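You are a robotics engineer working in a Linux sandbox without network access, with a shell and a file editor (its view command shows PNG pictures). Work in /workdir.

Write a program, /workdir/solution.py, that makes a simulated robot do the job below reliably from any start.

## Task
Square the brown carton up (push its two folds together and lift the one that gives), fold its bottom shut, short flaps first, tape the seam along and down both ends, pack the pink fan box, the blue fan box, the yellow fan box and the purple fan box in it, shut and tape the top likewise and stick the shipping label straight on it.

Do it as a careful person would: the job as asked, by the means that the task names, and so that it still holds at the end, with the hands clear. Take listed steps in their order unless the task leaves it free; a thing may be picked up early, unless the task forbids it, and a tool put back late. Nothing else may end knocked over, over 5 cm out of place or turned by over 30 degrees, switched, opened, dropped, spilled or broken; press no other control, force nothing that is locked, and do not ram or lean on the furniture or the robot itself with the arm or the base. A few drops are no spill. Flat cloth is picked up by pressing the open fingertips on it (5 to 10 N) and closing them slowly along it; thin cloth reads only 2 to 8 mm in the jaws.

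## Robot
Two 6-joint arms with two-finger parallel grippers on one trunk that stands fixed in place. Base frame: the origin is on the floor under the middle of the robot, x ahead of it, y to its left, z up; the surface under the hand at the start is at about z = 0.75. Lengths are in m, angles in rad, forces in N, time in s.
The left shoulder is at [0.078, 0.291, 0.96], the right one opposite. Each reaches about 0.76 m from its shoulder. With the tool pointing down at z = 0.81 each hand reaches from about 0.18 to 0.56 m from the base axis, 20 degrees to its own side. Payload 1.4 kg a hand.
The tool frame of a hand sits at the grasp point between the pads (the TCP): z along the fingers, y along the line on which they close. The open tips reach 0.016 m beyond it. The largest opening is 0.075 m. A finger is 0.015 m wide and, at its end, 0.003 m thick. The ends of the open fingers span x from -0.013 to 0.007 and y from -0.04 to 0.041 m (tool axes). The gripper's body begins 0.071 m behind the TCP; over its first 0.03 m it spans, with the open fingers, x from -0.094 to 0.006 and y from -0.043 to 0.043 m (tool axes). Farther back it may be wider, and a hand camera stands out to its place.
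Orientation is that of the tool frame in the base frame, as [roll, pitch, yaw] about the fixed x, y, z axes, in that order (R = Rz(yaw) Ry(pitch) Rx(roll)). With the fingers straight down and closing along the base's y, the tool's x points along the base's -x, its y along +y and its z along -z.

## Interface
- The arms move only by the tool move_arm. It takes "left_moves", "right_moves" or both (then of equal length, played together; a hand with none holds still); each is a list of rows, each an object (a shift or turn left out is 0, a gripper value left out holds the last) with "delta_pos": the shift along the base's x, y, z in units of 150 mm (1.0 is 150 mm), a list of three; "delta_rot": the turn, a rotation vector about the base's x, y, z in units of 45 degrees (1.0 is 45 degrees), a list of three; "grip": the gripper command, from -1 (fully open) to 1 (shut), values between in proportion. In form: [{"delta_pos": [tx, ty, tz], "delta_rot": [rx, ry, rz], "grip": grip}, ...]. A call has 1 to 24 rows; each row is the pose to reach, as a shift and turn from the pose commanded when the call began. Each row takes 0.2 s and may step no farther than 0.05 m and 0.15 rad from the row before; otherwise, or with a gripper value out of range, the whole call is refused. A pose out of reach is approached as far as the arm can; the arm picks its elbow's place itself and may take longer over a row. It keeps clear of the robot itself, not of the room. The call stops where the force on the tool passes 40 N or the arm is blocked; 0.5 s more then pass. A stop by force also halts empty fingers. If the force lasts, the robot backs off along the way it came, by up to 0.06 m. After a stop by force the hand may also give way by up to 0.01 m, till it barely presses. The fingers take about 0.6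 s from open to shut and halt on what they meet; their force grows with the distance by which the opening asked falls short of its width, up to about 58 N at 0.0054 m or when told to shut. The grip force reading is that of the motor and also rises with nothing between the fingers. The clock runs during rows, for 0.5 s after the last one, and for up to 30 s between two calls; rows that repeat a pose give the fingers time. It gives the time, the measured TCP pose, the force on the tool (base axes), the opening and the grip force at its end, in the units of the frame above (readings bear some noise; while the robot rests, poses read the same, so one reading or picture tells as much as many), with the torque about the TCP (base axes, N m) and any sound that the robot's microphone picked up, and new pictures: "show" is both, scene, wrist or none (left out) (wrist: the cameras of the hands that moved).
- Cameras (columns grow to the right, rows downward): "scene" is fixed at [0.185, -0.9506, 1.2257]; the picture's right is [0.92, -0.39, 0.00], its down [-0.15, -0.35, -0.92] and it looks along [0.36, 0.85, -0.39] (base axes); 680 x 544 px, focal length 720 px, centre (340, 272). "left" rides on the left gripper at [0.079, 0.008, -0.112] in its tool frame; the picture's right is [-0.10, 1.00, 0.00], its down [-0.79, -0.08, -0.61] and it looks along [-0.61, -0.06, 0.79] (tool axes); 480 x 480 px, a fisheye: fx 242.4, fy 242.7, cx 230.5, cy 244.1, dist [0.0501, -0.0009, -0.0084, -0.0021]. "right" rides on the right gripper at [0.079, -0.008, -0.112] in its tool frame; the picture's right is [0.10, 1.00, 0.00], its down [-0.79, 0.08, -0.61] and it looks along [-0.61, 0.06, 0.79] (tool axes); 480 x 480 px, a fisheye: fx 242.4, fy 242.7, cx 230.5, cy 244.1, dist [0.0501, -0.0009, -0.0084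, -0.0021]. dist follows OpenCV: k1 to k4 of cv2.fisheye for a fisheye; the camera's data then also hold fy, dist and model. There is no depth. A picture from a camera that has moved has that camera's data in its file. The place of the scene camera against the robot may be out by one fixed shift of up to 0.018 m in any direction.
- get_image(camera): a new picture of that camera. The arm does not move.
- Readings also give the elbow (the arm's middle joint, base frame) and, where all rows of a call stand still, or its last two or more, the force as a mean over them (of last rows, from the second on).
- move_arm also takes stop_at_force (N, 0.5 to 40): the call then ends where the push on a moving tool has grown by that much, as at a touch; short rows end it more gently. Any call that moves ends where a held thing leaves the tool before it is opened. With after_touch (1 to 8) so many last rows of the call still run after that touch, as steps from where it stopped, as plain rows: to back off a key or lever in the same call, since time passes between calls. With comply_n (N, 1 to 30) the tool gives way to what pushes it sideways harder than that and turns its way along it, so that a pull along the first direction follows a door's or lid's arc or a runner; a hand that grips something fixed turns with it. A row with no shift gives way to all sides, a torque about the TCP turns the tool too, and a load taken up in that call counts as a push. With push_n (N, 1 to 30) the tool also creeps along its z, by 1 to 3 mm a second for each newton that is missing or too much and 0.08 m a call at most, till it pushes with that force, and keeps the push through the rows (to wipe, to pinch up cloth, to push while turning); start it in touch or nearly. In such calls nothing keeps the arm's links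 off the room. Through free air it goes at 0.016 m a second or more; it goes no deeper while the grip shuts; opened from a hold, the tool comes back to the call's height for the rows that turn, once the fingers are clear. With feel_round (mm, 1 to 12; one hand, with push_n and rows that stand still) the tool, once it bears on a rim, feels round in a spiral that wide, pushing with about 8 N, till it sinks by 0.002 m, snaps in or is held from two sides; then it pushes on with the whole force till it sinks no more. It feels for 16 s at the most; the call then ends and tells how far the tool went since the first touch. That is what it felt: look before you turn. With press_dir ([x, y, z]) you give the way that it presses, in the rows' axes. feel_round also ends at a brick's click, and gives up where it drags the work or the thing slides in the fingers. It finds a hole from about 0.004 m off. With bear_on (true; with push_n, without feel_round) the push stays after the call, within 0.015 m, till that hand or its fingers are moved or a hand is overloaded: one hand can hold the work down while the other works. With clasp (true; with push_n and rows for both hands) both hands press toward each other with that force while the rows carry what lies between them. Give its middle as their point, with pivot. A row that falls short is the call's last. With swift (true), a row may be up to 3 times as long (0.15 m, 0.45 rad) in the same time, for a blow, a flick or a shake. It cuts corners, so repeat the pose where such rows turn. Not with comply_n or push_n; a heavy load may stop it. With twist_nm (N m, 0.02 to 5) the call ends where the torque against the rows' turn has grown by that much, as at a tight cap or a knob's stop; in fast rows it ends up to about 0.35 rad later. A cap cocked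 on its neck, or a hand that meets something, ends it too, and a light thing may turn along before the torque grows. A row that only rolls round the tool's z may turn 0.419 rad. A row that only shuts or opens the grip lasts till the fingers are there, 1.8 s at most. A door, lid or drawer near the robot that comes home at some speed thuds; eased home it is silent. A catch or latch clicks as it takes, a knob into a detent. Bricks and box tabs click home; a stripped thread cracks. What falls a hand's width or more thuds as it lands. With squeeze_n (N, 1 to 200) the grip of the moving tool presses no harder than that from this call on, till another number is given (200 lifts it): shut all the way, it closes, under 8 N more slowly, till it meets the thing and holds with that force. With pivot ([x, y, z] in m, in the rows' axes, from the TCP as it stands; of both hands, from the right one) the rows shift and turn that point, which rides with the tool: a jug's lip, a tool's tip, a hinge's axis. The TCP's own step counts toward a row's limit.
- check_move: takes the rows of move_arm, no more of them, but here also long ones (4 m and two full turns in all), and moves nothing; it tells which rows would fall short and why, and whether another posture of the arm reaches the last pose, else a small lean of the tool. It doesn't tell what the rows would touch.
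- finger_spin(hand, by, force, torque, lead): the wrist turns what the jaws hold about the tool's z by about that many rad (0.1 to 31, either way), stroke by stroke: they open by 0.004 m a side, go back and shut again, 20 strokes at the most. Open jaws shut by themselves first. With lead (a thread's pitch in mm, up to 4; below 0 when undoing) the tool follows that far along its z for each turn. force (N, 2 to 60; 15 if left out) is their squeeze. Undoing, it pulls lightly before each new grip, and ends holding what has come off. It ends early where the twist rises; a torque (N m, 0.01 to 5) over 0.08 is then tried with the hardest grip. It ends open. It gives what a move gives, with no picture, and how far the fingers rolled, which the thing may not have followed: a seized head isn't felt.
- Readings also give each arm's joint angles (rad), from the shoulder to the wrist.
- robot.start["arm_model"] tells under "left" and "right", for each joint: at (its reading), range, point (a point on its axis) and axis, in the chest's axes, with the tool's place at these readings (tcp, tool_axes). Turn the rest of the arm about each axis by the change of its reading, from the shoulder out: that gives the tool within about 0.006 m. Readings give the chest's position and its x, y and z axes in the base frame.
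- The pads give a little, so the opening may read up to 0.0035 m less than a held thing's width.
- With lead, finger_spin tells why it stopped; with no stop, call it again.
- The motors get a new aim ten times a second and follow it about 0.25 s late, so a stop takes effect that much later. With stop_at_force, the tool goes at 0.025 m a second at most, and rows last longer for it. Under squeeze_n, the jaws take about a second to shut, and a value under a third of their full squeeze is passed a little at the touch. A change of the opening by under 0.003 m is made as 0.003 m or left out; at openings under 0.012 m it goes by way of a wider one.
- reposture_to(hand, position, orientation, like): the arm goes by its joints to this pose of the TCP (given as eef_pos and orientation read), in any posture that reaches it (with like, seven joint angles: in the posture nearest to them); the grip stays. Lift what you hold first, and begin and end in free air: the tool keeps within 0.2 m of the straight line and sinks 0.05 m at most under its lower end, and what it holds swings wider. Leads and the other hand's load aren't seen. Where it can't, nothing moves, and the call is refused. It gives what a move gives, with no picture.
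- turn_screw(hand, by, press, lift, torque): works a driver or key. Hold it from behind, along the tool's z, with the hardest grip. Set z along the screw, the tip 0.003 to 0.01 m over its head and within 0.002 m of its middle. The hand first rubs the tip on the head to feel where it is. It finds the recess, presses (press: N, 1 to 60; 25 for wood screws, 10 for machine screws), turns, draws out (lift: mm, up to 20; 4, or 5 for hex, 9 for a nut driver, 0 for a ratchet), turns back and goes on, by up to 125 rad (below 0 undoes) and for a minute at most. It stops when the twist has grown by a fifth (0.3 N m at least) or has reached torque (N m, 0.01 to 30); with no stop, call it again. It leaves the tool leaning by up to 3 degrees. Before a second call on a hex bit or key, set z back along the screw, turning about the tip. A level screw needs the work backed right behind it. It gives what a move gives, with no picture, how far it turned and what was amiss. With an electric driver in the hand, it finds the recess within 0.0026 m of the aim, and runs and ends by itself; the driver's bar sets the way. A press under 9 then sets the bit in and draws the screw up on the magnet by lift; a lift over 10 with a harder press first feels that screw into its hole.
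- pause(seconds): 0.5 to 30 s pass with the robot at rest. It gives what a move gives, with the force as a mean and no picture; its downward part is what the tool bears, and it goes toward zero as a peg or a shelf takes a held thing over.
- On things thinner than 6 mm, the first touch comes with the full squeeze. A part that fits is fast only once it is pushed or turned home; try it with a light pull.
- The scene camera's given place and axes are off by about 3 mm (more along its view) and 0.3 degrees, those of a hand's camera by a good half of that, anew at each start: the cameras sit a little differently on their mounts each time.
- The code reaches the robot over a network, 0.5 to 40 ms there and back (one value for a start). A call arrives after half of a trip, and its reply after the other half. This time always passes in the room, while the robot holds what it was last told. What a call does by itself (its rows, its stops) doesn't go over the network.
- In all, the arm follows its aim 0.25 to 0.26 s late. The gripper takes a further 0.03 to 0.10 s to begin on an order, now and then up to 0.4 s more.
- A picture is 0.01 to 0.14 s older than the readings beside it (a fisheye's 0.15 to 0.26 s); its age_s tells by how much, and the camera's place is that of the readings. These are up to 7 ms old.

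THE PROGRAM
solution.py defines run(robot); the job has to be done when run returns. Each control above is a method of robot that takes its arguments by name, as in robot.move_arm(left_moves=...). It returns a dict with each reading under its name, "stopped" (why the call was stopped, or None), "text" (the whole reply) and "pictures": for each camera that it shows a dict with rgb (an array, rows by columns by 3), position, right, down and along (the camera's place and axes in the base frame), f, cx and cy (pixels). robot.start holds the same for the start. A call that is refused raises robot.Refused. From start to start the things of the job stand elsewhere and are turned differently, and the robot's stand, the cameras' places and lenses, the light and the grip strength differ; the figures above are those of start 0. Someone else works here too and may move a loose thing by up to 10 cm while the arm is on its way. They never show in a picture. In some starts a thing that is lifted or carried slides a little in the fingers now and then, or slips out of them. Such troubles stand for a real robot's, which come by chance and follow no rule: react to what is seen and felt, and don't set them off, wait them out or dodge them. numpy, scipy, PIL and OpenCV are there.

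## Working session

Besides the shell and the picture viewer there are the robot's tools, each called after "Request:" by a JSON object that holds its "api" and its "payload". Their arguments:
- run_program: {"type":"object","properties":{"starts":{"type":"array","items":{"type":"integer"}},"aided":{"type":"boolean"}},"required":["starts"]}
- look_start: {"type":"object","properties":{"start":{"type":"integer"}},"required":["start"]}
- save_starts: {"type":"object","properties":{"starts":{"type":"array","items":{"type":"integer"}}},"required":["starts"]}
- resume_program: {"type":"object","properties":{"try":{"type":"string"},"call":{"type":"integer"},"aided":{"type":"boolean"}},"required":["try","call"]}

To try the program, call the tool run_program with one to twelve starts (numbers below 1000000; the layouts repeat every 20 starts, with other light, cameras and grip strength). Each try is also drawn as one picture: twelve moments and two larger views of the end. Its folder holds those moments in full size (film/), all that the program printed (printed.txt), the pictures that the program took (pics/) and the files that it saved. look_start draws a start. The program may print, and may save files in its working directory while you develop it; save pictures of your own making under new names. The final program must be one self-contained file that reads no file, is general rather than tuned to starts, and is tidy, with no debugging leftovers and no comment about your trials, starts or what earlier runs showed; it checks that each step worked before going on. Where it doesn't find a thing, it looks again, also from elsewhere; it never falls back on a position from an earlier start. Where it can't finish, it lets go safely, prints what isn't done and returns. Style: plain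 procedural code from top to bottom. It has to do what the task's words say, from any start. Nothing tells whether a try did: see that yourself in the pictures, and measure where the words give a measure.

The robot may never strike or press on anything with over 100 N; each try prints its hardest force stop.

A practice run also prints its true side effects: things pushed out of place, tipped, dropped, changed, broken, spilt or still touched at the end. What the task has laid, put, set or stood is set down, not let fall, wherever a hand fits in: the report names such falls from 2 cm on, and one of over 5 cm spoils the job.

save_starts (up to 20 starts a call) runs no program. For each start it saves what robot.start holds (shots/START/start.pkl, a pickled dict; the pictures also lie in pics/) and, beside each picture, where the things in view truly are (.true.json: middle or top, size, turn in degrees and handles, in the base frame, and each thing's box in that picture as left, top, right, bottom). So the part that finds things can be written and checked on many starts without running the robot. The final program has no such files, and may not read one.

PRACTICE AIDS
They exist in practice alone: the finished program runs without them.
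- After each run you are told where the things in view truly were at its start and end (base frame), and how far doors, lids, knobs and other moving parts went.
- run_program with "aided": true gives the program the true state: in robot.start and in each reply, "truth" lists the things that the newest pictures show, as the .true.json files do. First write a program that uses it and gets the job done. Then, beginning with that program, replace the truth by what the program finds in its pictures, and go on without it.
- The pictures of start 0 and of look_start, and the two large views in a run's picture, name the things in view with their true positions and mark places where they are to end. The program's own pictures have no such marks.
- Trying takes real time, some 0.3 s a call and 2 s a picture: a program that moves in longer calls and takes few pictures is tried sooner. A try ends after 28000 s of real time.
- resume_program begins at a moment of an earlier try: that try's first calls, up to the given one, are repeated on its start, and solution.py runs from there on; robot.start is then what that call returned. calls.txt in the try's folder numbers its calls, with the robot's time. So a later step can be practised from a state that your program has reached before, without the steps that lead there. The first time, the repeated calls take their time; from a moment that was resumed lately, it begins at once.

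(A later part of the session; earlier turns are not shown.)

```bash
cd /workdir && ls && wc -l parts/*.py && cat parts/p0_head.py parts/p1_arm.py
```

```text
cal
dry.py
exp
last.py
lay.py
lg.py
mk.py
mk.sh
mont.py
off.py
parts
pics
runs
shots
solution.py
src
start0
t1.py
t2.py
t3.py
t4.py
t5.py
t6.py
t7.py
t8.py
t9.py
t_kin.py
   48 parts/dev.py
   91 parts/p0_head.py
  363 parts/p1_arm.py
  145 parts/p2_cam.py
  181 parts/p3_see.py
  159 parts/p4_things.py
  120 parts/p5_carton.py
    1 parts/p9_run.py
 1108 total
"""Erects a flat carton, tapes its bottom, packs four fan boxes, tapes its top and labels it.

Lengths are in m and forces in N. Joint angles are in rad, all other angles in degrees.
A pose is (position, axes); the pose of a hand is that of the point between its fingertips.
"""
from itertools import product
from types import SimpleNamespace as Record

import cv2
import numpy as np
from scipy import sparse
from scipy.spatial.transform import Rotation

HANDS = ('left', 'right')
SIDE = {'left': 1, 'right': -1}
OTHER = {'left': 'right', 'right': 'left'}
TABLE = .75
UP = np.array([0, 0, 1.])
NONE = np.zeros(3)
DOWN = np.diag([-1., 1, -1])

BOX = np.array([.125, .05, .04])
FEEDER = np.array([.118, .12, .075])
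FLAT_TOP = .013

link = Record(robot=None, reply=None)
arms = {}
things = {}


class Stuck(Exception):
    """A step cannot be finished."""


# ---------------------------------------------------------------- geometry

def vec(*values):
    return np.array(values, float)


def unit(v):
    return np.asarray(v, float) / np.linalg.norm(v, axis=-1, keepdims=True)


def turned(rotation_vector):
    return cv2.Rodrigues(np.asarray(rotation_vector, float))[0]


def turn_of(R):
    return Rotation.from_matrix(R).as_rotvec()


def sin(angle):
    return np.sin(np.radians(angle))


def cos(angle):
    return np.cos(np.radians(angle))


def Rx(angle):
    c, s = cos(angle), sin(angle)
    return np.array([[1, 0, 0], [0, c, -s], [0, s, c]])


def Ry(angle):
    c, s = cos(angle), sin(angle)
    return np.array([[c, 0, s], [0, 1, 0], [-s, 0, c]])


def Rz(angle):
    c, s = cos(angle), sin(angle)
    return np.array([[c, -s, 0], [s, c, 0], [0, 0, 1]])


def heading(v):
    return np.degrees(np.arctan2(v[1], v[0]))


def wrapped(angle, period=360):
    return (angle + period / 2) % period - period / 2


def shifted(pose, shift):
    return (pose[0] + shift, *pose[1:])


def block(centre, R, size):
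    return np.asarray(centre, float), R, np.asarray(size, float) / 2


# ---------------------------------------------------------------- the arms: kinematics and shape

SHOULDER = {'left': vec(.06, .3, .96), 'right': vec(.06, -.3, .96)}
UPPER, FORE, FORE_BEND, WRIST = .264, .2523, .2402, .0739
TIP = vec(-.001, 0, .016)
HAND = vec(.0442, 0, .1665) + TIP
LOW = vec(-2.5, -1.536, .035, -1.536, -1.536, -2.059)
HIGH = vec(2.5, 2.059, 3.054, 1.536, 1.536, 2.059)
STIFFNESS = vec(80, 80, 80, 10, 10, 10)
SWEEP = vec(.4, .4, .35, .25, .2, .12)
LENS = {hand: vec(.079, .008 * SIDE[hand], -.112) - TIP for hand in HANDS}
WIDEST = .075

FINGER = np.array([(x, thick / 2, z, thick / 2 + .001)
                   for z, back, thick in ((-.003, -.009, .004), (-.016, -.009, .008), (-.031, -.013, .011),
                                          (-.046, -.021, .015), (-.061, -.039, .019), (-.078, -.082, .022))
                   for x in np.linspace(back, .008 - thick / 2, 2 + int(-back / .025))])
BODY = np.array([(x, y, -.098, .012) for x in (-.069, -.043, -.017) for y in (-.032, .032)]
                + [(-.043, 0, z, .031) for z in (-.121, -.151, -.1825)]
                + [(x, 0, -.134, .01) for x in (0, .025, .05)] + [(.089, 0, -.138, .022)])
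FIXED = [block([0, 0, .835], np.eye(3), [.33, .86, .07]), block([-.04, 0, 1.2], np.eye(3), [.08, .08, .8])]
TABLE_TOP = block([.6, 0, TABLE - .05], np.eye(3), [1, 3, .1])


def joints_for(hand, p, R):
    """Joint angles for one pose or a stack of poses, and the room (rad) left to the nearest limit."""
    w = p - R @ HAND - SHOULDER[hand]
    yaw = np.arctan2(w[..., 1], w[..., 0])
    c, s = np.cos(yaw)[..., None], np.sin(yaw)[..., None]
    out, side = c * R[..., 0, :] + s * R[..., 1, :], c * R[..., 1, :] - s * R[..., 0, :]
    dip = np.arctan2(-R[..., 2, 2], out[..., 2])
    off_axis = np.hypot(w[..., 0], w[..., 1])
    r = off_axis - .02 - WRIST * np.cos(dip)
    z = w[..., 2] + WRIST * np.sin(dip)
    d = np.hypot(r, z)
    lift = np.pi / 2 - np.arctan2(z, r) - np.arccos(np.clip((UPPER ** 2 + d * d - FORE ** 2) / (2 * UPPER * d), -1, 1))
    elbow = np.pi + FORE_BEND - np.arccos(np.clip((UPPER ** 2 + FORE ** 2 - d * d) / (2 * UPPER * FORE), -1, 1))
    q = np.stack([yaw, lift, elbow, dip + np.pi / 2 - lift - elbow, np.arcsin(np.clip(side[..., 2], -1, 1)),
                  np.arctan2(side[..., 0], side[..., 1])], -1)
    return q, np.minimum(np.minimum(q - LOW, HIGH - q).min(-1), np.minimum(UPPER + FORE - d, off_axis - .09) * 10)


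def hand_at(hand, q):
    """The pose for joint angles, and the Jacobian (rows: shift, turn)."""
    yaw, lift, elbow, pitch, swing, roll = q
    out, side = vec(np.cos(yaw), np.sin(yaw), 0), vec(-np.sin(yaw), np.cos(yaw), 0)
    angles = vec(lift, lift + elbow - FORE_BEND, lift + elbow + pitch, lift + elbow + pitch + np.pi / 2)[:, None]
    upper, fore, ahead, under = np.sin(angles) * out + np.cos(angles) * UP
    joints = SHOULDER[hand] + np.cumsum([NONE, .02 * out, UPPER * upper, FORE * fore, WRIST * ahead, NONE], axis=0)
    z = np.cos(swing) * ahead + np.sin(swing) * side
    across = np.cos(swing) * side - np.sin(swing) * ahead
    R = np.array([np.cos(roll) * under + np.sin(roll) * across, np.cos(roll) * across - np.sin(roll) * under, z]).T
    p = joints[-1] + R @ HAND
    axes = np.array([UP, side, side, side, -under, z])
    return p, R, np.vstack([np.cross(axes, p - joints).T, axes.T])


def own_weight(q):
    """The torque that the arm's weight puts on each joint."""
    lift, elbow, pitch, swing = q[1:5]
    ahead = lift + elbow + pitch
    wrist = (.855 + .574 * np.cos(swing)) * np.sin(ahead)
    fore = wrist + 4.54 * np.sin(lift + elbow - FORE_BEND)
    return vec(0, fore + 7.46 * np.sin(lift), fore, wrist, .574 * np.sin(swing) * np.cos(ahead), 0)


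def error_terms(torque):
    """What the joint readings miss grows with these terms: an offset, flex and backlash."""
    return np.array([np.ones(6), torque, np.tanh(torque / .2)])


def arm_shape(hand, q, opening, load=None):
    """Balls (x, y, z, radius) of the load, fingers, hand, forearm and upper arm for each row of joint angles."""
    yaw, lift, elbow, pitch, swing, roll = np.atleast_2d(q).T[:, :, None]
    out = np.cos(yaw) * [1, 0, 0] + np.sin(yaw) * [0, 1, 0]
    side = np.cos(yaw) * [0, 1, 0] - np.sin(yaw) * [1, 0, 0]

    def way(angle):
        return np.sin(angle) * out + np.cos(angle) * UP

    root = SHOULDER[hand] + .02 * out
    fore_end = root + UPPER * way(lift) + FORE * way(lift + elbow - FORE_BEND)
    ahead, under = way(lift + elbow + pitch), way(lift + elbow + pitch + np.pi / 2)
    z = np.cos(swing) * ahead + np.sin(swing) * side
    across = np.cos(swing) * side - np.sin(swing) * ahead
    axes = np.stack([np.cos(roll) * under + np.sin(roll) * across, np.cos(roll) * across - np.sin(roll) * under, z], 1)
    own = np.vstack([np.zeros((0, 4)) if load is None else load.balls]
                    + [(FINGER + [0, opening / 2, 0, 0]) * [1, s, 1, 1] for s in (-1, 1)] + [BODY])
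    wrist = fore_end + WRIST * ahead
    at = np.concatenate([wrist[:, None] + (own[:, :3] + HAND) @ axes,
                         np.stack([wrist - .05 * under, wrist - .04 * ahead - .02 * under, fore_end], 1),
                         fore_end[:, None] - np.linspace(.045, .245, 6)[:, None] * way(lift + elbow)[:, None],
                         root[:, None] + np.linspace(UPPER, 0, 7)[:, None] * way(lift)[:, None],
                         (root - .02 * out - .05 * UP)[:, None]], 1)
    radius = np.r_[own[:, 3], .033, .03, .037, [.033] * 6, [.038] * 7, .045]
    return np.concatenate([at, np.broadcast_to(radius[:, None], at.shape[:2] + (1,))], 2)


def gap_to_blocks(balls, blocks):
    gap = np.ones(balls.shape[:-2])
    for centre, R, half in blocks:
        d = np.abs((balls[..., :3] - centre) @ R) - half
        outside = np.sqrt((np.maximum(d, 0) ** 2).sum(-1)) + np.minimum(d.max(-1), 0)
        gap = np.minimum(gap, (outside - balls[..., 3]).min(-1))
    return gap


def gap_between(a, b):
    square = ((a[..., :3] ** 2).sum(-1)[..., :, None] + (b[..., :3] ** 2).sum(-1)[..., None, :]
              - 2 * a[..., :3] @ np.swapaxes(b[..., :3], -1, -2))
    return (np.sqrt(np.maximum(square, 0)) - a[..., :, None, 3] - b[..., None, :, 3]).min((-1, -2))


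def gap_to_robot(balls):
    """The gap between an arm and its own links or the trunk."""
    return np.min([gap_to_blocks(balls[:, :-2], FIXED), gap_between(balls[:, :-17], balls[:, -8:]),
                   gap_between(balls[:, :-24], balls[:, -14:-8]) + .01,
                   gap_between(balls[:, -18:-17], balls[:, -14:-8]) + .015], axis=0)


# ---------------------------------------------------------------- the arms: readings and moves

def reading(hand):
    R = Rotation.from_euler('xyz', link.reply[hand + '_orientation']).as_matrix()
    return np.array(link.reply[hand + '_eef_pos']), R


def read_joints(hand):
    """The joint angles as read, and the terms of their error."""
    tcp, R = reading(hand)
    q = joints_for(hand, tcp + R @ TIP, R)[0]
    force = felt(hand)
    moment = link.reply[hand + '_moment'] - np.cross(R @ TIP, force)
    torque = hand_at(hand, q)[2].T @ np.r_[force, moment] * (np.linalg.norm(force) > 2)
    return q, error_terms(own_weight(q) + torque)


def corrected(hand, q, terms):
    """The true pose for joint readings, and the Jacobian."""
    arm = arms[hand]
    p, R, J = hand_at(hand, q + (arm.errors * terms).sum(0))
    tilt = turned(arm.base[3:])
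    return SHOULDER[hand] + arm.base[:3] + tilt @ (p - SHOULDER[hand]), tilt @ R, J


def pose(hand):
    return corrected(hand, *read_joints(hand))[:2]


def felt(hand):
    return np.array(link.reply[hand + '_force'], float)


def jaws(hand):
    return link.reply[hand + '_gripper_width']


def shape_now(hand):
    return arm_shape(hand, joints_for(hand, *pose(hand))[0], jaws(hand), arms[hand].load)


def resync(hand):
    """Takes the hand's present place as the one commanded."""
    arm = arms[hand]
    arm.sent, arm.goal, arm.trim = reading(hand), (*pose(hand), NONE), NONE


def connect(robot):
    link.robot, link.reply = robot, robot.start
    things.clear()
    for hand in HANDS:
        arms[hand] = Record(errors=USUAL_ERRORS.copy(), base=USUAL_BASE, mount=np.zeros(6), load=None)
        resync(hand)


def aim(hand, p, R, force):
    """The TCP pose to command so that the soft arm stands at a pose, bears its load and exerts a force."""
    arm = arms[hand]
    back = turned(-arm.base[3:])
    q, room = joints_for(hand, SHOULDER[hand] + back @ (p + arm.trim - SHOULDER[hand] - arm.base[:3]), back @ R)
    if room < -.05:
        raise Stuck('the %s hand cannot reach %s' % (hand, p.round(3)))
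    wrench = np.r_[force, NONE]
    if arm.load:
        lift = arm.load.weight * UP
        wrench = np.r_[force + lift, np.cross(R @ arm.load.point, force) + np.cross(R @ arm.load.centre, lift)]
    torque = hand_at(hand, q)[2].T @ wrench
    q = q + torque / STIFFNESS - (arm.errors * error_terms(own_weight(q) - torque)).sum(0)
    p, R, _ = hand_at(hand, np.clip(q, LOW + .01, HIGH - .01))
    return p - R @ TIP, R


def send(goals, grip=None, show=None, **options):
    """Plays rows of (position, axes, force) for each hand. Tells whether they all ran."""
    count = len(next(iter(goals.values())))
    for first in range(0, count, 24):
        call, last = dict(options), {}
        for hand, rows in goals.items():
            p0, R0 = arms[hand].sent
            aims = [aim(hand, *row) for row in rows[first:first + 24]]
            jaw = {'grip': float(np.clip(1 - 2 * grip[hand] / WIDEST, -1, 1))} if hand in (grip or {}) else {}
            call[hand + '_moves'] = [dict(jaw, delta_pos=((p - p0) / .15).tolist(),
                                          delta_rot=(turn_of(R @ R0.T) / (np.pi / 4)).tolist()) for p, R in aims]
            last[hand] = aims[-1], rows[first:first + 24][-1]
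        if show and first + 24 >= count:
            call['show'] = show
        link.reply = link.robot.move_arm(**call)
        for hand in goals:
            arms[hand].sent, arms[hand].goal = last[hand]
        short = [line for line in link.reply['text'].split('\n') if 'out of reach' in line]
        halted = [hand for hand in HANDS if link.reply['stopped'] or any(line.startswith(hand) for line in short)]
        for hand in halted:
            resync(hand)
        if halted:
            return False
    return True


def blend(a, b, share):
    return a[0] + (b[0] - a[0]) * share, turned(turn_of(b[1] @ a[1].T) * share) @ a[1], a[2] + (b[2] - a[2]) * share


def stride(a, b, step):
    """The length of the row from one pose to the next, as a share of what is allowed."""
    return max(np.linalg.norm(b[0] - a[0]) / step, np.linalg.norm(turn_of(b[1] @ a[1].T)) / min(.145, .03 + step * 3))


def move(step=.03, hold=0, grip=None, show=None, squeeze=None, **ways):
    """Moves the named hands together along straight lines through poses, each with an optional force to exert."""
    ways = {hand: way if isinstance(way, list) else [way] for hand, way in ways.items()}
    ways = {hand: [arms[hand].goal] + [(*goal, NONE)[:3] for goal in way] for hand, way in ways.items()}
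    rows, sent = {hand: [] for hand in ways}, {hand: arms[hand].sent for hand in ways}
    for leg in range(len(next(iter(ways.values()))) - 1):
        count = 1
        while True:
            part = {hand: [blend(*way[leg:leg + 2], (i + 1) / count) for i in range(count)] for hand, way in ways.items()}
            aims = {hand: [aim(hand, *row) for row in [ways[hand][leg]] + part[hand]] for hand in ways}
            longest = max(stride(a, b, step) for line in aims.values() for a, b in zip(line, line[1:]))
            if longest <= 1 and all(stride(sent[hand], aims[hand][1], .049) <= 1 for hand in ways) or count > 200:
                break
            count = max(count + 1, int(np.ceil(count * longest)))
        for hand in ways:
            rows[hand] += part[hand]
            sent[hand] = aims[hand][-1]
    rows = {hand: line + line[-1:] * hold for hand, line in rows.items()}
    return send(rows, grip, show, **({'squeeze_n': squeeze} if squeeze else {}))


def set_jaws(squeeze=None, **openings):
    return move(grip=openings, squeeze=squeeze, **{hand: arms[hand].goal for hand in openings})


def settle(*hands):
    """Makes up for what hands in free air have come to rest off their goals."""
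    for _ in range(3):
        off = {hand: arms[hand].goal[0] - pose(hand)[0] for hand in hands}
        off = {hand: miss for hand, miss in off.items() if .0015 < np.linalg.norm(miss) < .02}
        if not off:
            return
        for hand in off:
            arms[hand].trim = np.clip(arms[hand].trim + off[hand] * .8, -.01, .01)
        move(**{hand: arms[hand].goal for hand in off})


def route(hand, goal, blocks, opening, room=.02):
    """A clear way to a pose as rows of joint angles, found by growing two random trees toward each other."""
    ends = np.array([joints_for(hand, *end[:2])[0] for end in (arms[hand].goal, goal)])
    neighbour = shape_now(OTHER[hand])

    def gaps(q):
        balls = arm_shape(hand, q, opening, arms[hand].load)
        wrist_out = np.sin(q[:, 1:4].cumsum(1) - [0, FORE_BEND, 0]) @ [UPPER, FORE, WRIST]
        return np.min([gap_to_blocks(balls, blocks + [TABLE_TOP]), gap_between(balls, neighbour) - .015,
                       gap_to_robot(balls), wrist_out - .07], axis=0)

    def line(a, b):
        return np.linspace(a, b, int(np.linalg.norm((b - a) * SWEEP) / .015) + 2)

    def clear(a, b):
        q = line(a, b)
        away = np.linalg.norm((q[:, None] - ends) * SWEEP, axis=2)
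        return (gaps(q) > np.minimum(room, (at_ends + .15 * away).min(1) - .004)).all()

    at_ends = gaps(ends)
    if clear(*ends):
        return line(*ends)
    chance = np.random.default_rng(0)
    trees, found = [[[ends[0]]], [[ends[1]]]], []
    for n in range(2000):
        mine, theirs = trees[n % 2], trees[1 - n % 2]
        way = mine[int(len(mine) * chance.random() ** 2)]
        q = way[-1] + (ends[1 - n % 2] - way[-1]) * chance.random() / 2
        q = q + chance.normal(0, chance.choice([.02, .05, .09]), 6) / SWEEP
        q = np.clip(q, LOW + [0, 0, .5, .08, .15, .08], HIGH - [0, 0, .1, .08, .15, .08])
        if clear(way[-1], q):
            mine.append(way + [q])
            for rest in sorted(theirs, key=lambda other: np.linalg.norm((other[-1] - q) * SWEEP))[:3]:
                if clear(q, rest[-1]):
                    found.append((mine[-1] + rest[::-1])[::1 - 2 * (n % 2)])
        if len(found) > 12:
            break
    if not found:
        raise Stuck('there is no clear way for the %s hand' % hand)
    best = min(found, key=lambda way: np.linalg.norm(np.diff(way, axis=0) * SWEEP, axis=1).sum())
    return np.vstack([best[:1]] + [line(a, b)[1:] for a, b in zip(best, best[1:])])


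def travel(hand, goal, opening=None, step=.04, blocks=None):
    """Takes a hand through free air to a pose, around all that is known to stand about."""
    for _ in range(3):
        q = route(hand, goal, obstacles() if blocks is None else blocks, max(jaws(hand), opening or 0))
        fine = [(*hand_at(hand, a + (b - a) * s)[:2], NONE) for a, b in zip(q, q[1:]) for s in (0, .33, .67)]
        fine.append((*goal[:2], NONE))
        if arms[hand].goal[2].any():
            move(**{hand: arms[hand].goal[:2]})
        rows = fine[:1]
        for now, then in zip(fine[1:], fine[2:]):
            if stride(rows[-1], then, step) > .95:
                rows.append(now)
        if send({hand: rows + fine[-1:]}, None if opening is None else {hand: opening}):
            if arms[hand].load or np.linalg.norm(pose(hand)[0] - goal[0]) < .02:
                return
            resync(hand)
    raise Stuck('the %s arm is held up on its way' % hand)


def option(hand, poses, blocks, opening=0., load=None, **details):
    """One way of using a hand: its poses, its balls in them, and the room (m) that they leave it."""
    q, room = joints_for(hand, np.array([p[0] for p in poses]), np.array([p[1] for p in poses]))
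    choice = Record(hand=hand, poses=poses, opening=opening, room=(room.min() - .04) / 8, balls=None, bonus=0)
    vars(choice).update(details)
    if choice.room > 0:
        choice.balls = balls = arm_shape(hand, q, opening, load)
        choice.room = min(choice.room, gap_to_blocks(balls, blocks).min(), gap_to_blocks(balls[:, -30:], [TABLE_TOP]).min())
    if choice.room > 0:
        choice.room = min(choice.room, gap_to_robot(balls).min())
    return choice


def merit(choice):
    return min(choice.room, .03) + choice.bonus


def ranked(choices):
    return sorted((choice for choice in choices if choice.room > 0), key=merit, reverse=True)


def pairings(lefts, rights):
    """Ways of using both hands at once that keep the arms apart."""
    pairs = []
    for left, right in product(ranked(lefts)[:12], ranked(rights)[:12]):
        apart = gap_between(left.balls[:, -30:], right.balls[:, -30:]).min() - .025
        pairs.append(Record(left=left, right=right, room=min(left.room, right.room, apart),
                            bonus=left.bonus + right.bonus + (min(left.room, .03) + min(right.room, .03)) / 10))
    return pairs


def best_of(choices, what):
    for choice in ranked(choices):
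        return choice
    raise Stuck('there is no room to ' + what)
```

```bash
cd /workdir && cat parts/p5_carton.py parts/p9_run.py parts/dev.py mk.py
```

```text
# ---------------------------------------------------------------- the carton: its shape, and finding it

HALF = vec(.087, .122, .05)
FLAP = .086
HINGE = (.051, .047, .051, .047)
FAR, LEFT, NEAR, RIGHT = range(4)
OUTWARD = [Rz(90 * side)[:, 0].round() for side in range(4)]


def carton_at(at, R, shear=90, upper=(0, 0, 0, 0), lower=(0, 0, 0, 0)):
    """The opened carton: y runs along its length, z through it. Flap angles count inward from straight."""
    shape = np.array([[sin(shear), -cos(shear), 0], [0, 1, 0]]) * HALF[:2, None]
    posts = np.array([(1, -1), (1, 1), (-1, 1), (-1, -1), (1, -1)]) @ shape
    walls, flaps = [], []
    for side, (a, b) in enumerate(zip(posts, posts[1:])):
        middle, width, facing = at + R @ (a + b) / 2, np.linalg.norm(b - a), R @ Rz(heading(b - a) - 90)
        walls.append(block(middle, facing, [.004, width, 2 * HINGE[side]]))
        for end, angle in ((facing, upper[side]), (facing @ Rx(180), lower[side])):
            flaps.append(block(middle + end @ (HINGE[side] * UP + Ry(-angle)[:, 2] * FLAP / 2), end @ Ry(-angle),
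                               [.004, width - .004, FLAP]))
    return Record(at=at, R=R, angle=heading(R[:, 1]) - 90, shear=shear, upper=list(upper), lower=list(lower),
                  plates=walls + flaps, blocks=walls + flaps)


def update_carton(**changes):
    known = {name: getattr(things['carton'], name) for name in ('at', 'R', 'shear', 'upper', 'lower')}
    things['carton'] = carton_at(**{**known, **changes})
    return things['carton']


def on_table(carton, x, y, R, **changes):
    """The carton with these axes, resting on the table at x, y."""
    state = {'shear': carton.shear, 'upper': carton.upper, 'lower': carton.lower, **changes}
    lowest = min(centre[2] - abs(axes[2]) @ half for centre, axes, half in carton_at(NONE, R, **state).plates)
    return carton_at(vec(x, y, TABLE - lowest), R, **state)


def find_carton(views, flaps=(), shears=False):
    """Fits the carton's place on the table, and if asked its shear and the angles of some upper flaps."""
    known, flaps = things['carton'], list(flaps)
    leaflet = [solid(things['leaflet'].blocks[0])]
    images = [evidence(view, ['brown']) for view in views]
    images = [np.where(silhouette(view, leaflet) & (image < 0), 2 * image, image) for view, image in zip(views, images)]

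    def model(x):
        upper = np.array(known.upper, float)
        upper[flaps] = x[4:]
        return on_table(known, x[0], x[1], Rz(x[2]) @ known.R, shear=x[3], upper=upper)

    start = [*known.at[:2], 0, known.shear] + [known.upper[side] for side in flaps]
    x, match = fit(lambda x: [plate(p) for p in model(x).plates], start, [.012, .012, 6, 10 * shears] + [12] * len(flaps),
                   views, images, vec(.05, .05, 20, 20, *[20] * len(flaps)))
    return model(x), match


def see_carton(hands=HANDS, flaps=(), shears=False, steepness=40):
    """Looks at the carton and notes how it stands."""
    carton = things['carton']
    points = corners_of(block(carton.at, carton.R, [.18, .25, .2]))
    views = look_around(points, hands, steepness)
    keep('carton', views, (flaps, shears))  # dev
    things['carton'], match = find_carton(views, flaps, shears)
    c = things['carton']; note('seen', I(c.at, 1000), 'y%.0f s%.0f' % (c.angle, c.shear), I(c.upper), '%.2f' % match)  # dev
    return things['carton']


# ---------------------------------------------------------------- squaring up

def squaring_options(flat, hand, blocks):
    """Shut fingertips, leaning outward, at one of the two folds."""
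    s = SIDE[hand]
    for x, lean, pitch in product((0, -.015, .015, -.03, .03), (30, 26), (15, 5, 25, 35)):
        R = flat.R @ Rx(-s * lean) @ Ry(-pitch) @ DOWN
        poses = [(flat.at + flat.R @ [x, s * (FLAT[1] / 2 + out), z], R) for out, z in ((.008, .05), (.008, 0), (-.01, 0))]
        if hand == 'right':
            poses += [raising_pose(poses[1][0] + flat.R @ [0, .18, 0], flat.R, R, angle) for angle in (45, 90, 135)]
        yield option(hand, poses, blocks, x=x, bonus=(lean - 30) / 1000 - abs(x) / 8 - abs(pitch - 15) / 3000)


def raising_pose(hinge, C, R, angle):
    """The right fingertips while the wall that they lift stands at this angle; they slip under its edge on the way."""
    under = np.interp(angle, [25, 55], [0, .02])
    slope = max(angle, 60)
    return hinge + C @ [0, -.172 * cos(angle) + under * cos(slope), .172 * sin(angle) - under * sin(slope)], R


def square_up():
    """Pushes the two folds together, lifts the one that gives and bends the walls on till they stay square."""
    flat = things['carton']
    C = flat.R
    pairs = pairings(*[squaring_options(flat, hand, obstacles('carton')) for hand in HANDS])
    plan = best_of([pair for pair in pairs if abs(pair.left.x - pair.right.x) < .02], 'push the folds')
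    for choice in (plan.left, plan.right):
        travel(choice.hand, choice.poses[0], opening=.002)
    settle(*HANDS)
    left, right = plan.left.poses[1], plan.right.poses[1]
    move(.01, left=shifted(left, -.006 * UP), right=shifted(right, -.006 * UP))
    level_z = {hand: pose(hand)[0][2] - TABLE for hand in HANDS}
    note('touch', I(list(level_z.values()), 1000), plan.left.x, plan.right.x, plan.room)  # dev
    left = shifted(left, C @ [0, -.01, level_z['left']])
    hinge = right[0] + C @ [0, .182, level_z['right']]
    move(.01, right=shifted(right, (level_z['right'] + .006) * UP))
    settle('right')
    note('raised', I(pose('right')[0] - right[0], 1000))  # dev
    for angle, force in ((2, 0), (2, 6), (5, 12), (8, 18), (15, 16), (25, 11), (40, 5), (55, 2), (75, 1), (92, 0)):
        push = force * C @ unit([0, .244 + .172 * cos(angle), -.172 * sin(angle)])
        move(.015, left=(*left, -push - 2 * UP - 1.3 * abs(push[2]) * UP), right=(*raising_pose(hinge, C, right[1], angle), push))
        note(angle, I(C.T @ (pose('left')[0] - left[0]), 1000), I(C.T @ (pose('right')[0] - arms['right'].goal[0]), 1000))  # dev
    move(left=shifted(left, C @ [0, .02, 0] - .07 * left[1][:, 2]))
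    move(left=shifted(arms['left'].goal, C @ [0, .1, .03]))
    move(.015, right=[raising_pose(hinge, C, right[1], angle) for angle in (105, 120, OVERBEND)], hold=3)
    note('over')  # dev
    move(.015, right=[raising_pose(hinge, C, right[1], angle) for angle in (120, 105, 90, 75)])
    note('back')  # dev
    move(right=shifted(arms['right'].goal, C @ [0, -.05, .03]))
    things['carton'] = carton_at(hinge + C @ [-plan.right.x, .122, .089], C @ Ry(-90))
    see_carton(shears=True)


OVERBEND = 133
STEPS = [survey, square_up]
import pickle, os, traceback, time, copy
np.set_printoptions(precision=3, suppress=True, linewidth=200)
DEV = Record(calls=0, log=[], T={}, gauge=np.zeros(3), step='', kept=0)
def I(v, k=1): return ','.join('%.0f' % (x * k) for x in np.ravel(v))
def say(*a):
    with open('dev.txt', 'a') as f: print('#%d' % DEV.calls, *a, file=f)
def variant(): return int(os.getcwd().split('start')[-1].split('_')[0]) // 20
class Spy:
    def __init__(s, r): s.r = r; s.start = r.start; s.Refused = r.Refused
    def __getattr__(s, n):
        def f(**k):
            r = getattr(s.r, n)(**k); DEV.calls += 1
            for t in r.get('truth', []) or []: DEV.T[t['name'].replace('brown carton ', '')] = dict(t, call=DEV.calls)
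            DEV.log.append({a: b for a, b in r.items() if a != 'pictures'} | {'call': DEV.calls, 'step': DEV.step})
            if r.get('stopped'): say('STOP', r['stopped'][:150])
            if r.get('heard'): say('heard', r['heard'])
            for l in r.get('text', '').split('\n'):
                if 'out of reach' in l or 'leant' in l: say('!!', l[:12], l[-90:])
            return r
        return f
def keep(tag, views, extra=None):
    V = [Record(**{k: cv2.imencode('.png', x)[1] if k == 'rgb' else x for k, x in vars(v).items() if k not in ('colour', 'share', 'trust', 'hidden')}) for v in views]
    pickle.dump(dict(views=V, arms=arms, things=things, T=DEV.T, gauge=DEV.gauge, extra=extra, call=DEV.calls), open('k%04d_%s.pkl' % (DEV.calls, tag), 'wb'))
def true_carton(T=None):
    T = T or DEV.T
    if not all(n in T for n in ('left wall', 'right wall', 'back wall')): return None
    l, r = np.array(T['left wall']['centre']), np.array(T['right wall']['centre']); y = unit(l - r)
    ax = -np.array(T['left wall']['axis']); x = unit(ax - y * (ax @ y))
    return (l + r) / 2 + DEV.gauge, np.column_stack([x, y, np.cross(x, y)])
def note(*tag):
    c = true_carton(); T = DEV.T
    say(*tag, *(('C', I(c[0], 1000), 'y%.0f/%.0f up%.0f' % (heading(c[1][:, 1]) - 90, np.degrees(np.arcsin(c[1][2, 1])), np.degrees(np.arccos(np.clip(c[1][2, 0], -1, 1)))), '' if T['left wall']['call'] == T['right wall']['call'] == DEV.calls else 'old') if c else ()),
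        ' '.join('%s%.0f' % (''.join(w[0] for w in n.split()[:2]), t['now']) for n, t in sorted(T.items()) if 'now' in t and abs(t['now']) > 3.5 and ('flap' in n or n == 'left wall')),
        'F', I(link.reply['left_force']), I(link.reply['right_force']))
def run(robot):
    connect(Spy(robot)); names = [getattr(s, '__name__', None) or s[0].replace(' ', '_') for s in STEPS]
    if RESUME:
        a, t, d, extra = pickle.load(open(f'/workdir/runs/{RESUME}/c_{FIRST}.pkl', 'rb')); arms.update(a); things.update(t); vars(DEV).update(d); DEV.log = []; vars(link).update(extra)
    try:
        for k in range(FIRST, min(LAST + 1, len(STEPS)) + 1):
            pickle.dump((arms, things, {**vars(DEV), 'log': []}, {a: b for a, b in vars(link).items() if a not in ('robot', 'reply')}), open(f'c_{k}.pkl', 'wb'))
            if k > min(LAST, len(STEPS) - 1): break
            DEV.step = names[k]; say('==', k, names[k], 't=%.0f' % link.reply['t'])
            STEPS[k]() if callable(STEPS[k]) else STEPS[k][1](*STEPS[k][2:])
        say('END t=%.0f' % link.reply['t'])
    except Exception as e:
        say('FAIL', type(e).__name__, e, ' '.join('%s:%d' % (f.name, f.lineno) for f in traceback.extract_tb(e.__traceback__)[1:]))
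    pickle.dump(DEV.log, open('log.pkl', 'wb'))
#!/usr/bin/env python3
"""mk.py final | mk.py LAST [RUN FIRST] [extra.py]: builds solution.py; prints the resume call"""
import sys,glob,pickle
a=sys.argv[1:]; extra=[x for x in a if x.endswith('.py')]; a=[x for x in a if not x.endswith('.py')]
s=''.join(open(f).read() for f in sorted(glob.glob('/workdir/parts/p*.py')))
if a[0]=='final': s=''.join(l for l in s.splitlines(True) if not l.rstrip().endswith('# dev'))
else:
    run=glob.glob(f'/workdir/runs/{a[1]}*' if '_' not in a[1] else f'/workdir/runs/{a[1]}')[0].split('/')[-1] if len(a)>1 else None
    s+=open('/workdir/parts/dev.py').read()+''.join(open(f).read() for f in extra)+f"RESUME={run!r}; FIRST={a[2] if run else 0}; LAST={a[0]}\n"
    if run: print('resume',run,'call',pickle.load(open(f'/workdir/runs/{run}/c_{a[2]}.pkl','rb'))[2]['calls'])
compile(s,'solution.py','exec'); open('/workdir/solution.py','w').write(s)
```

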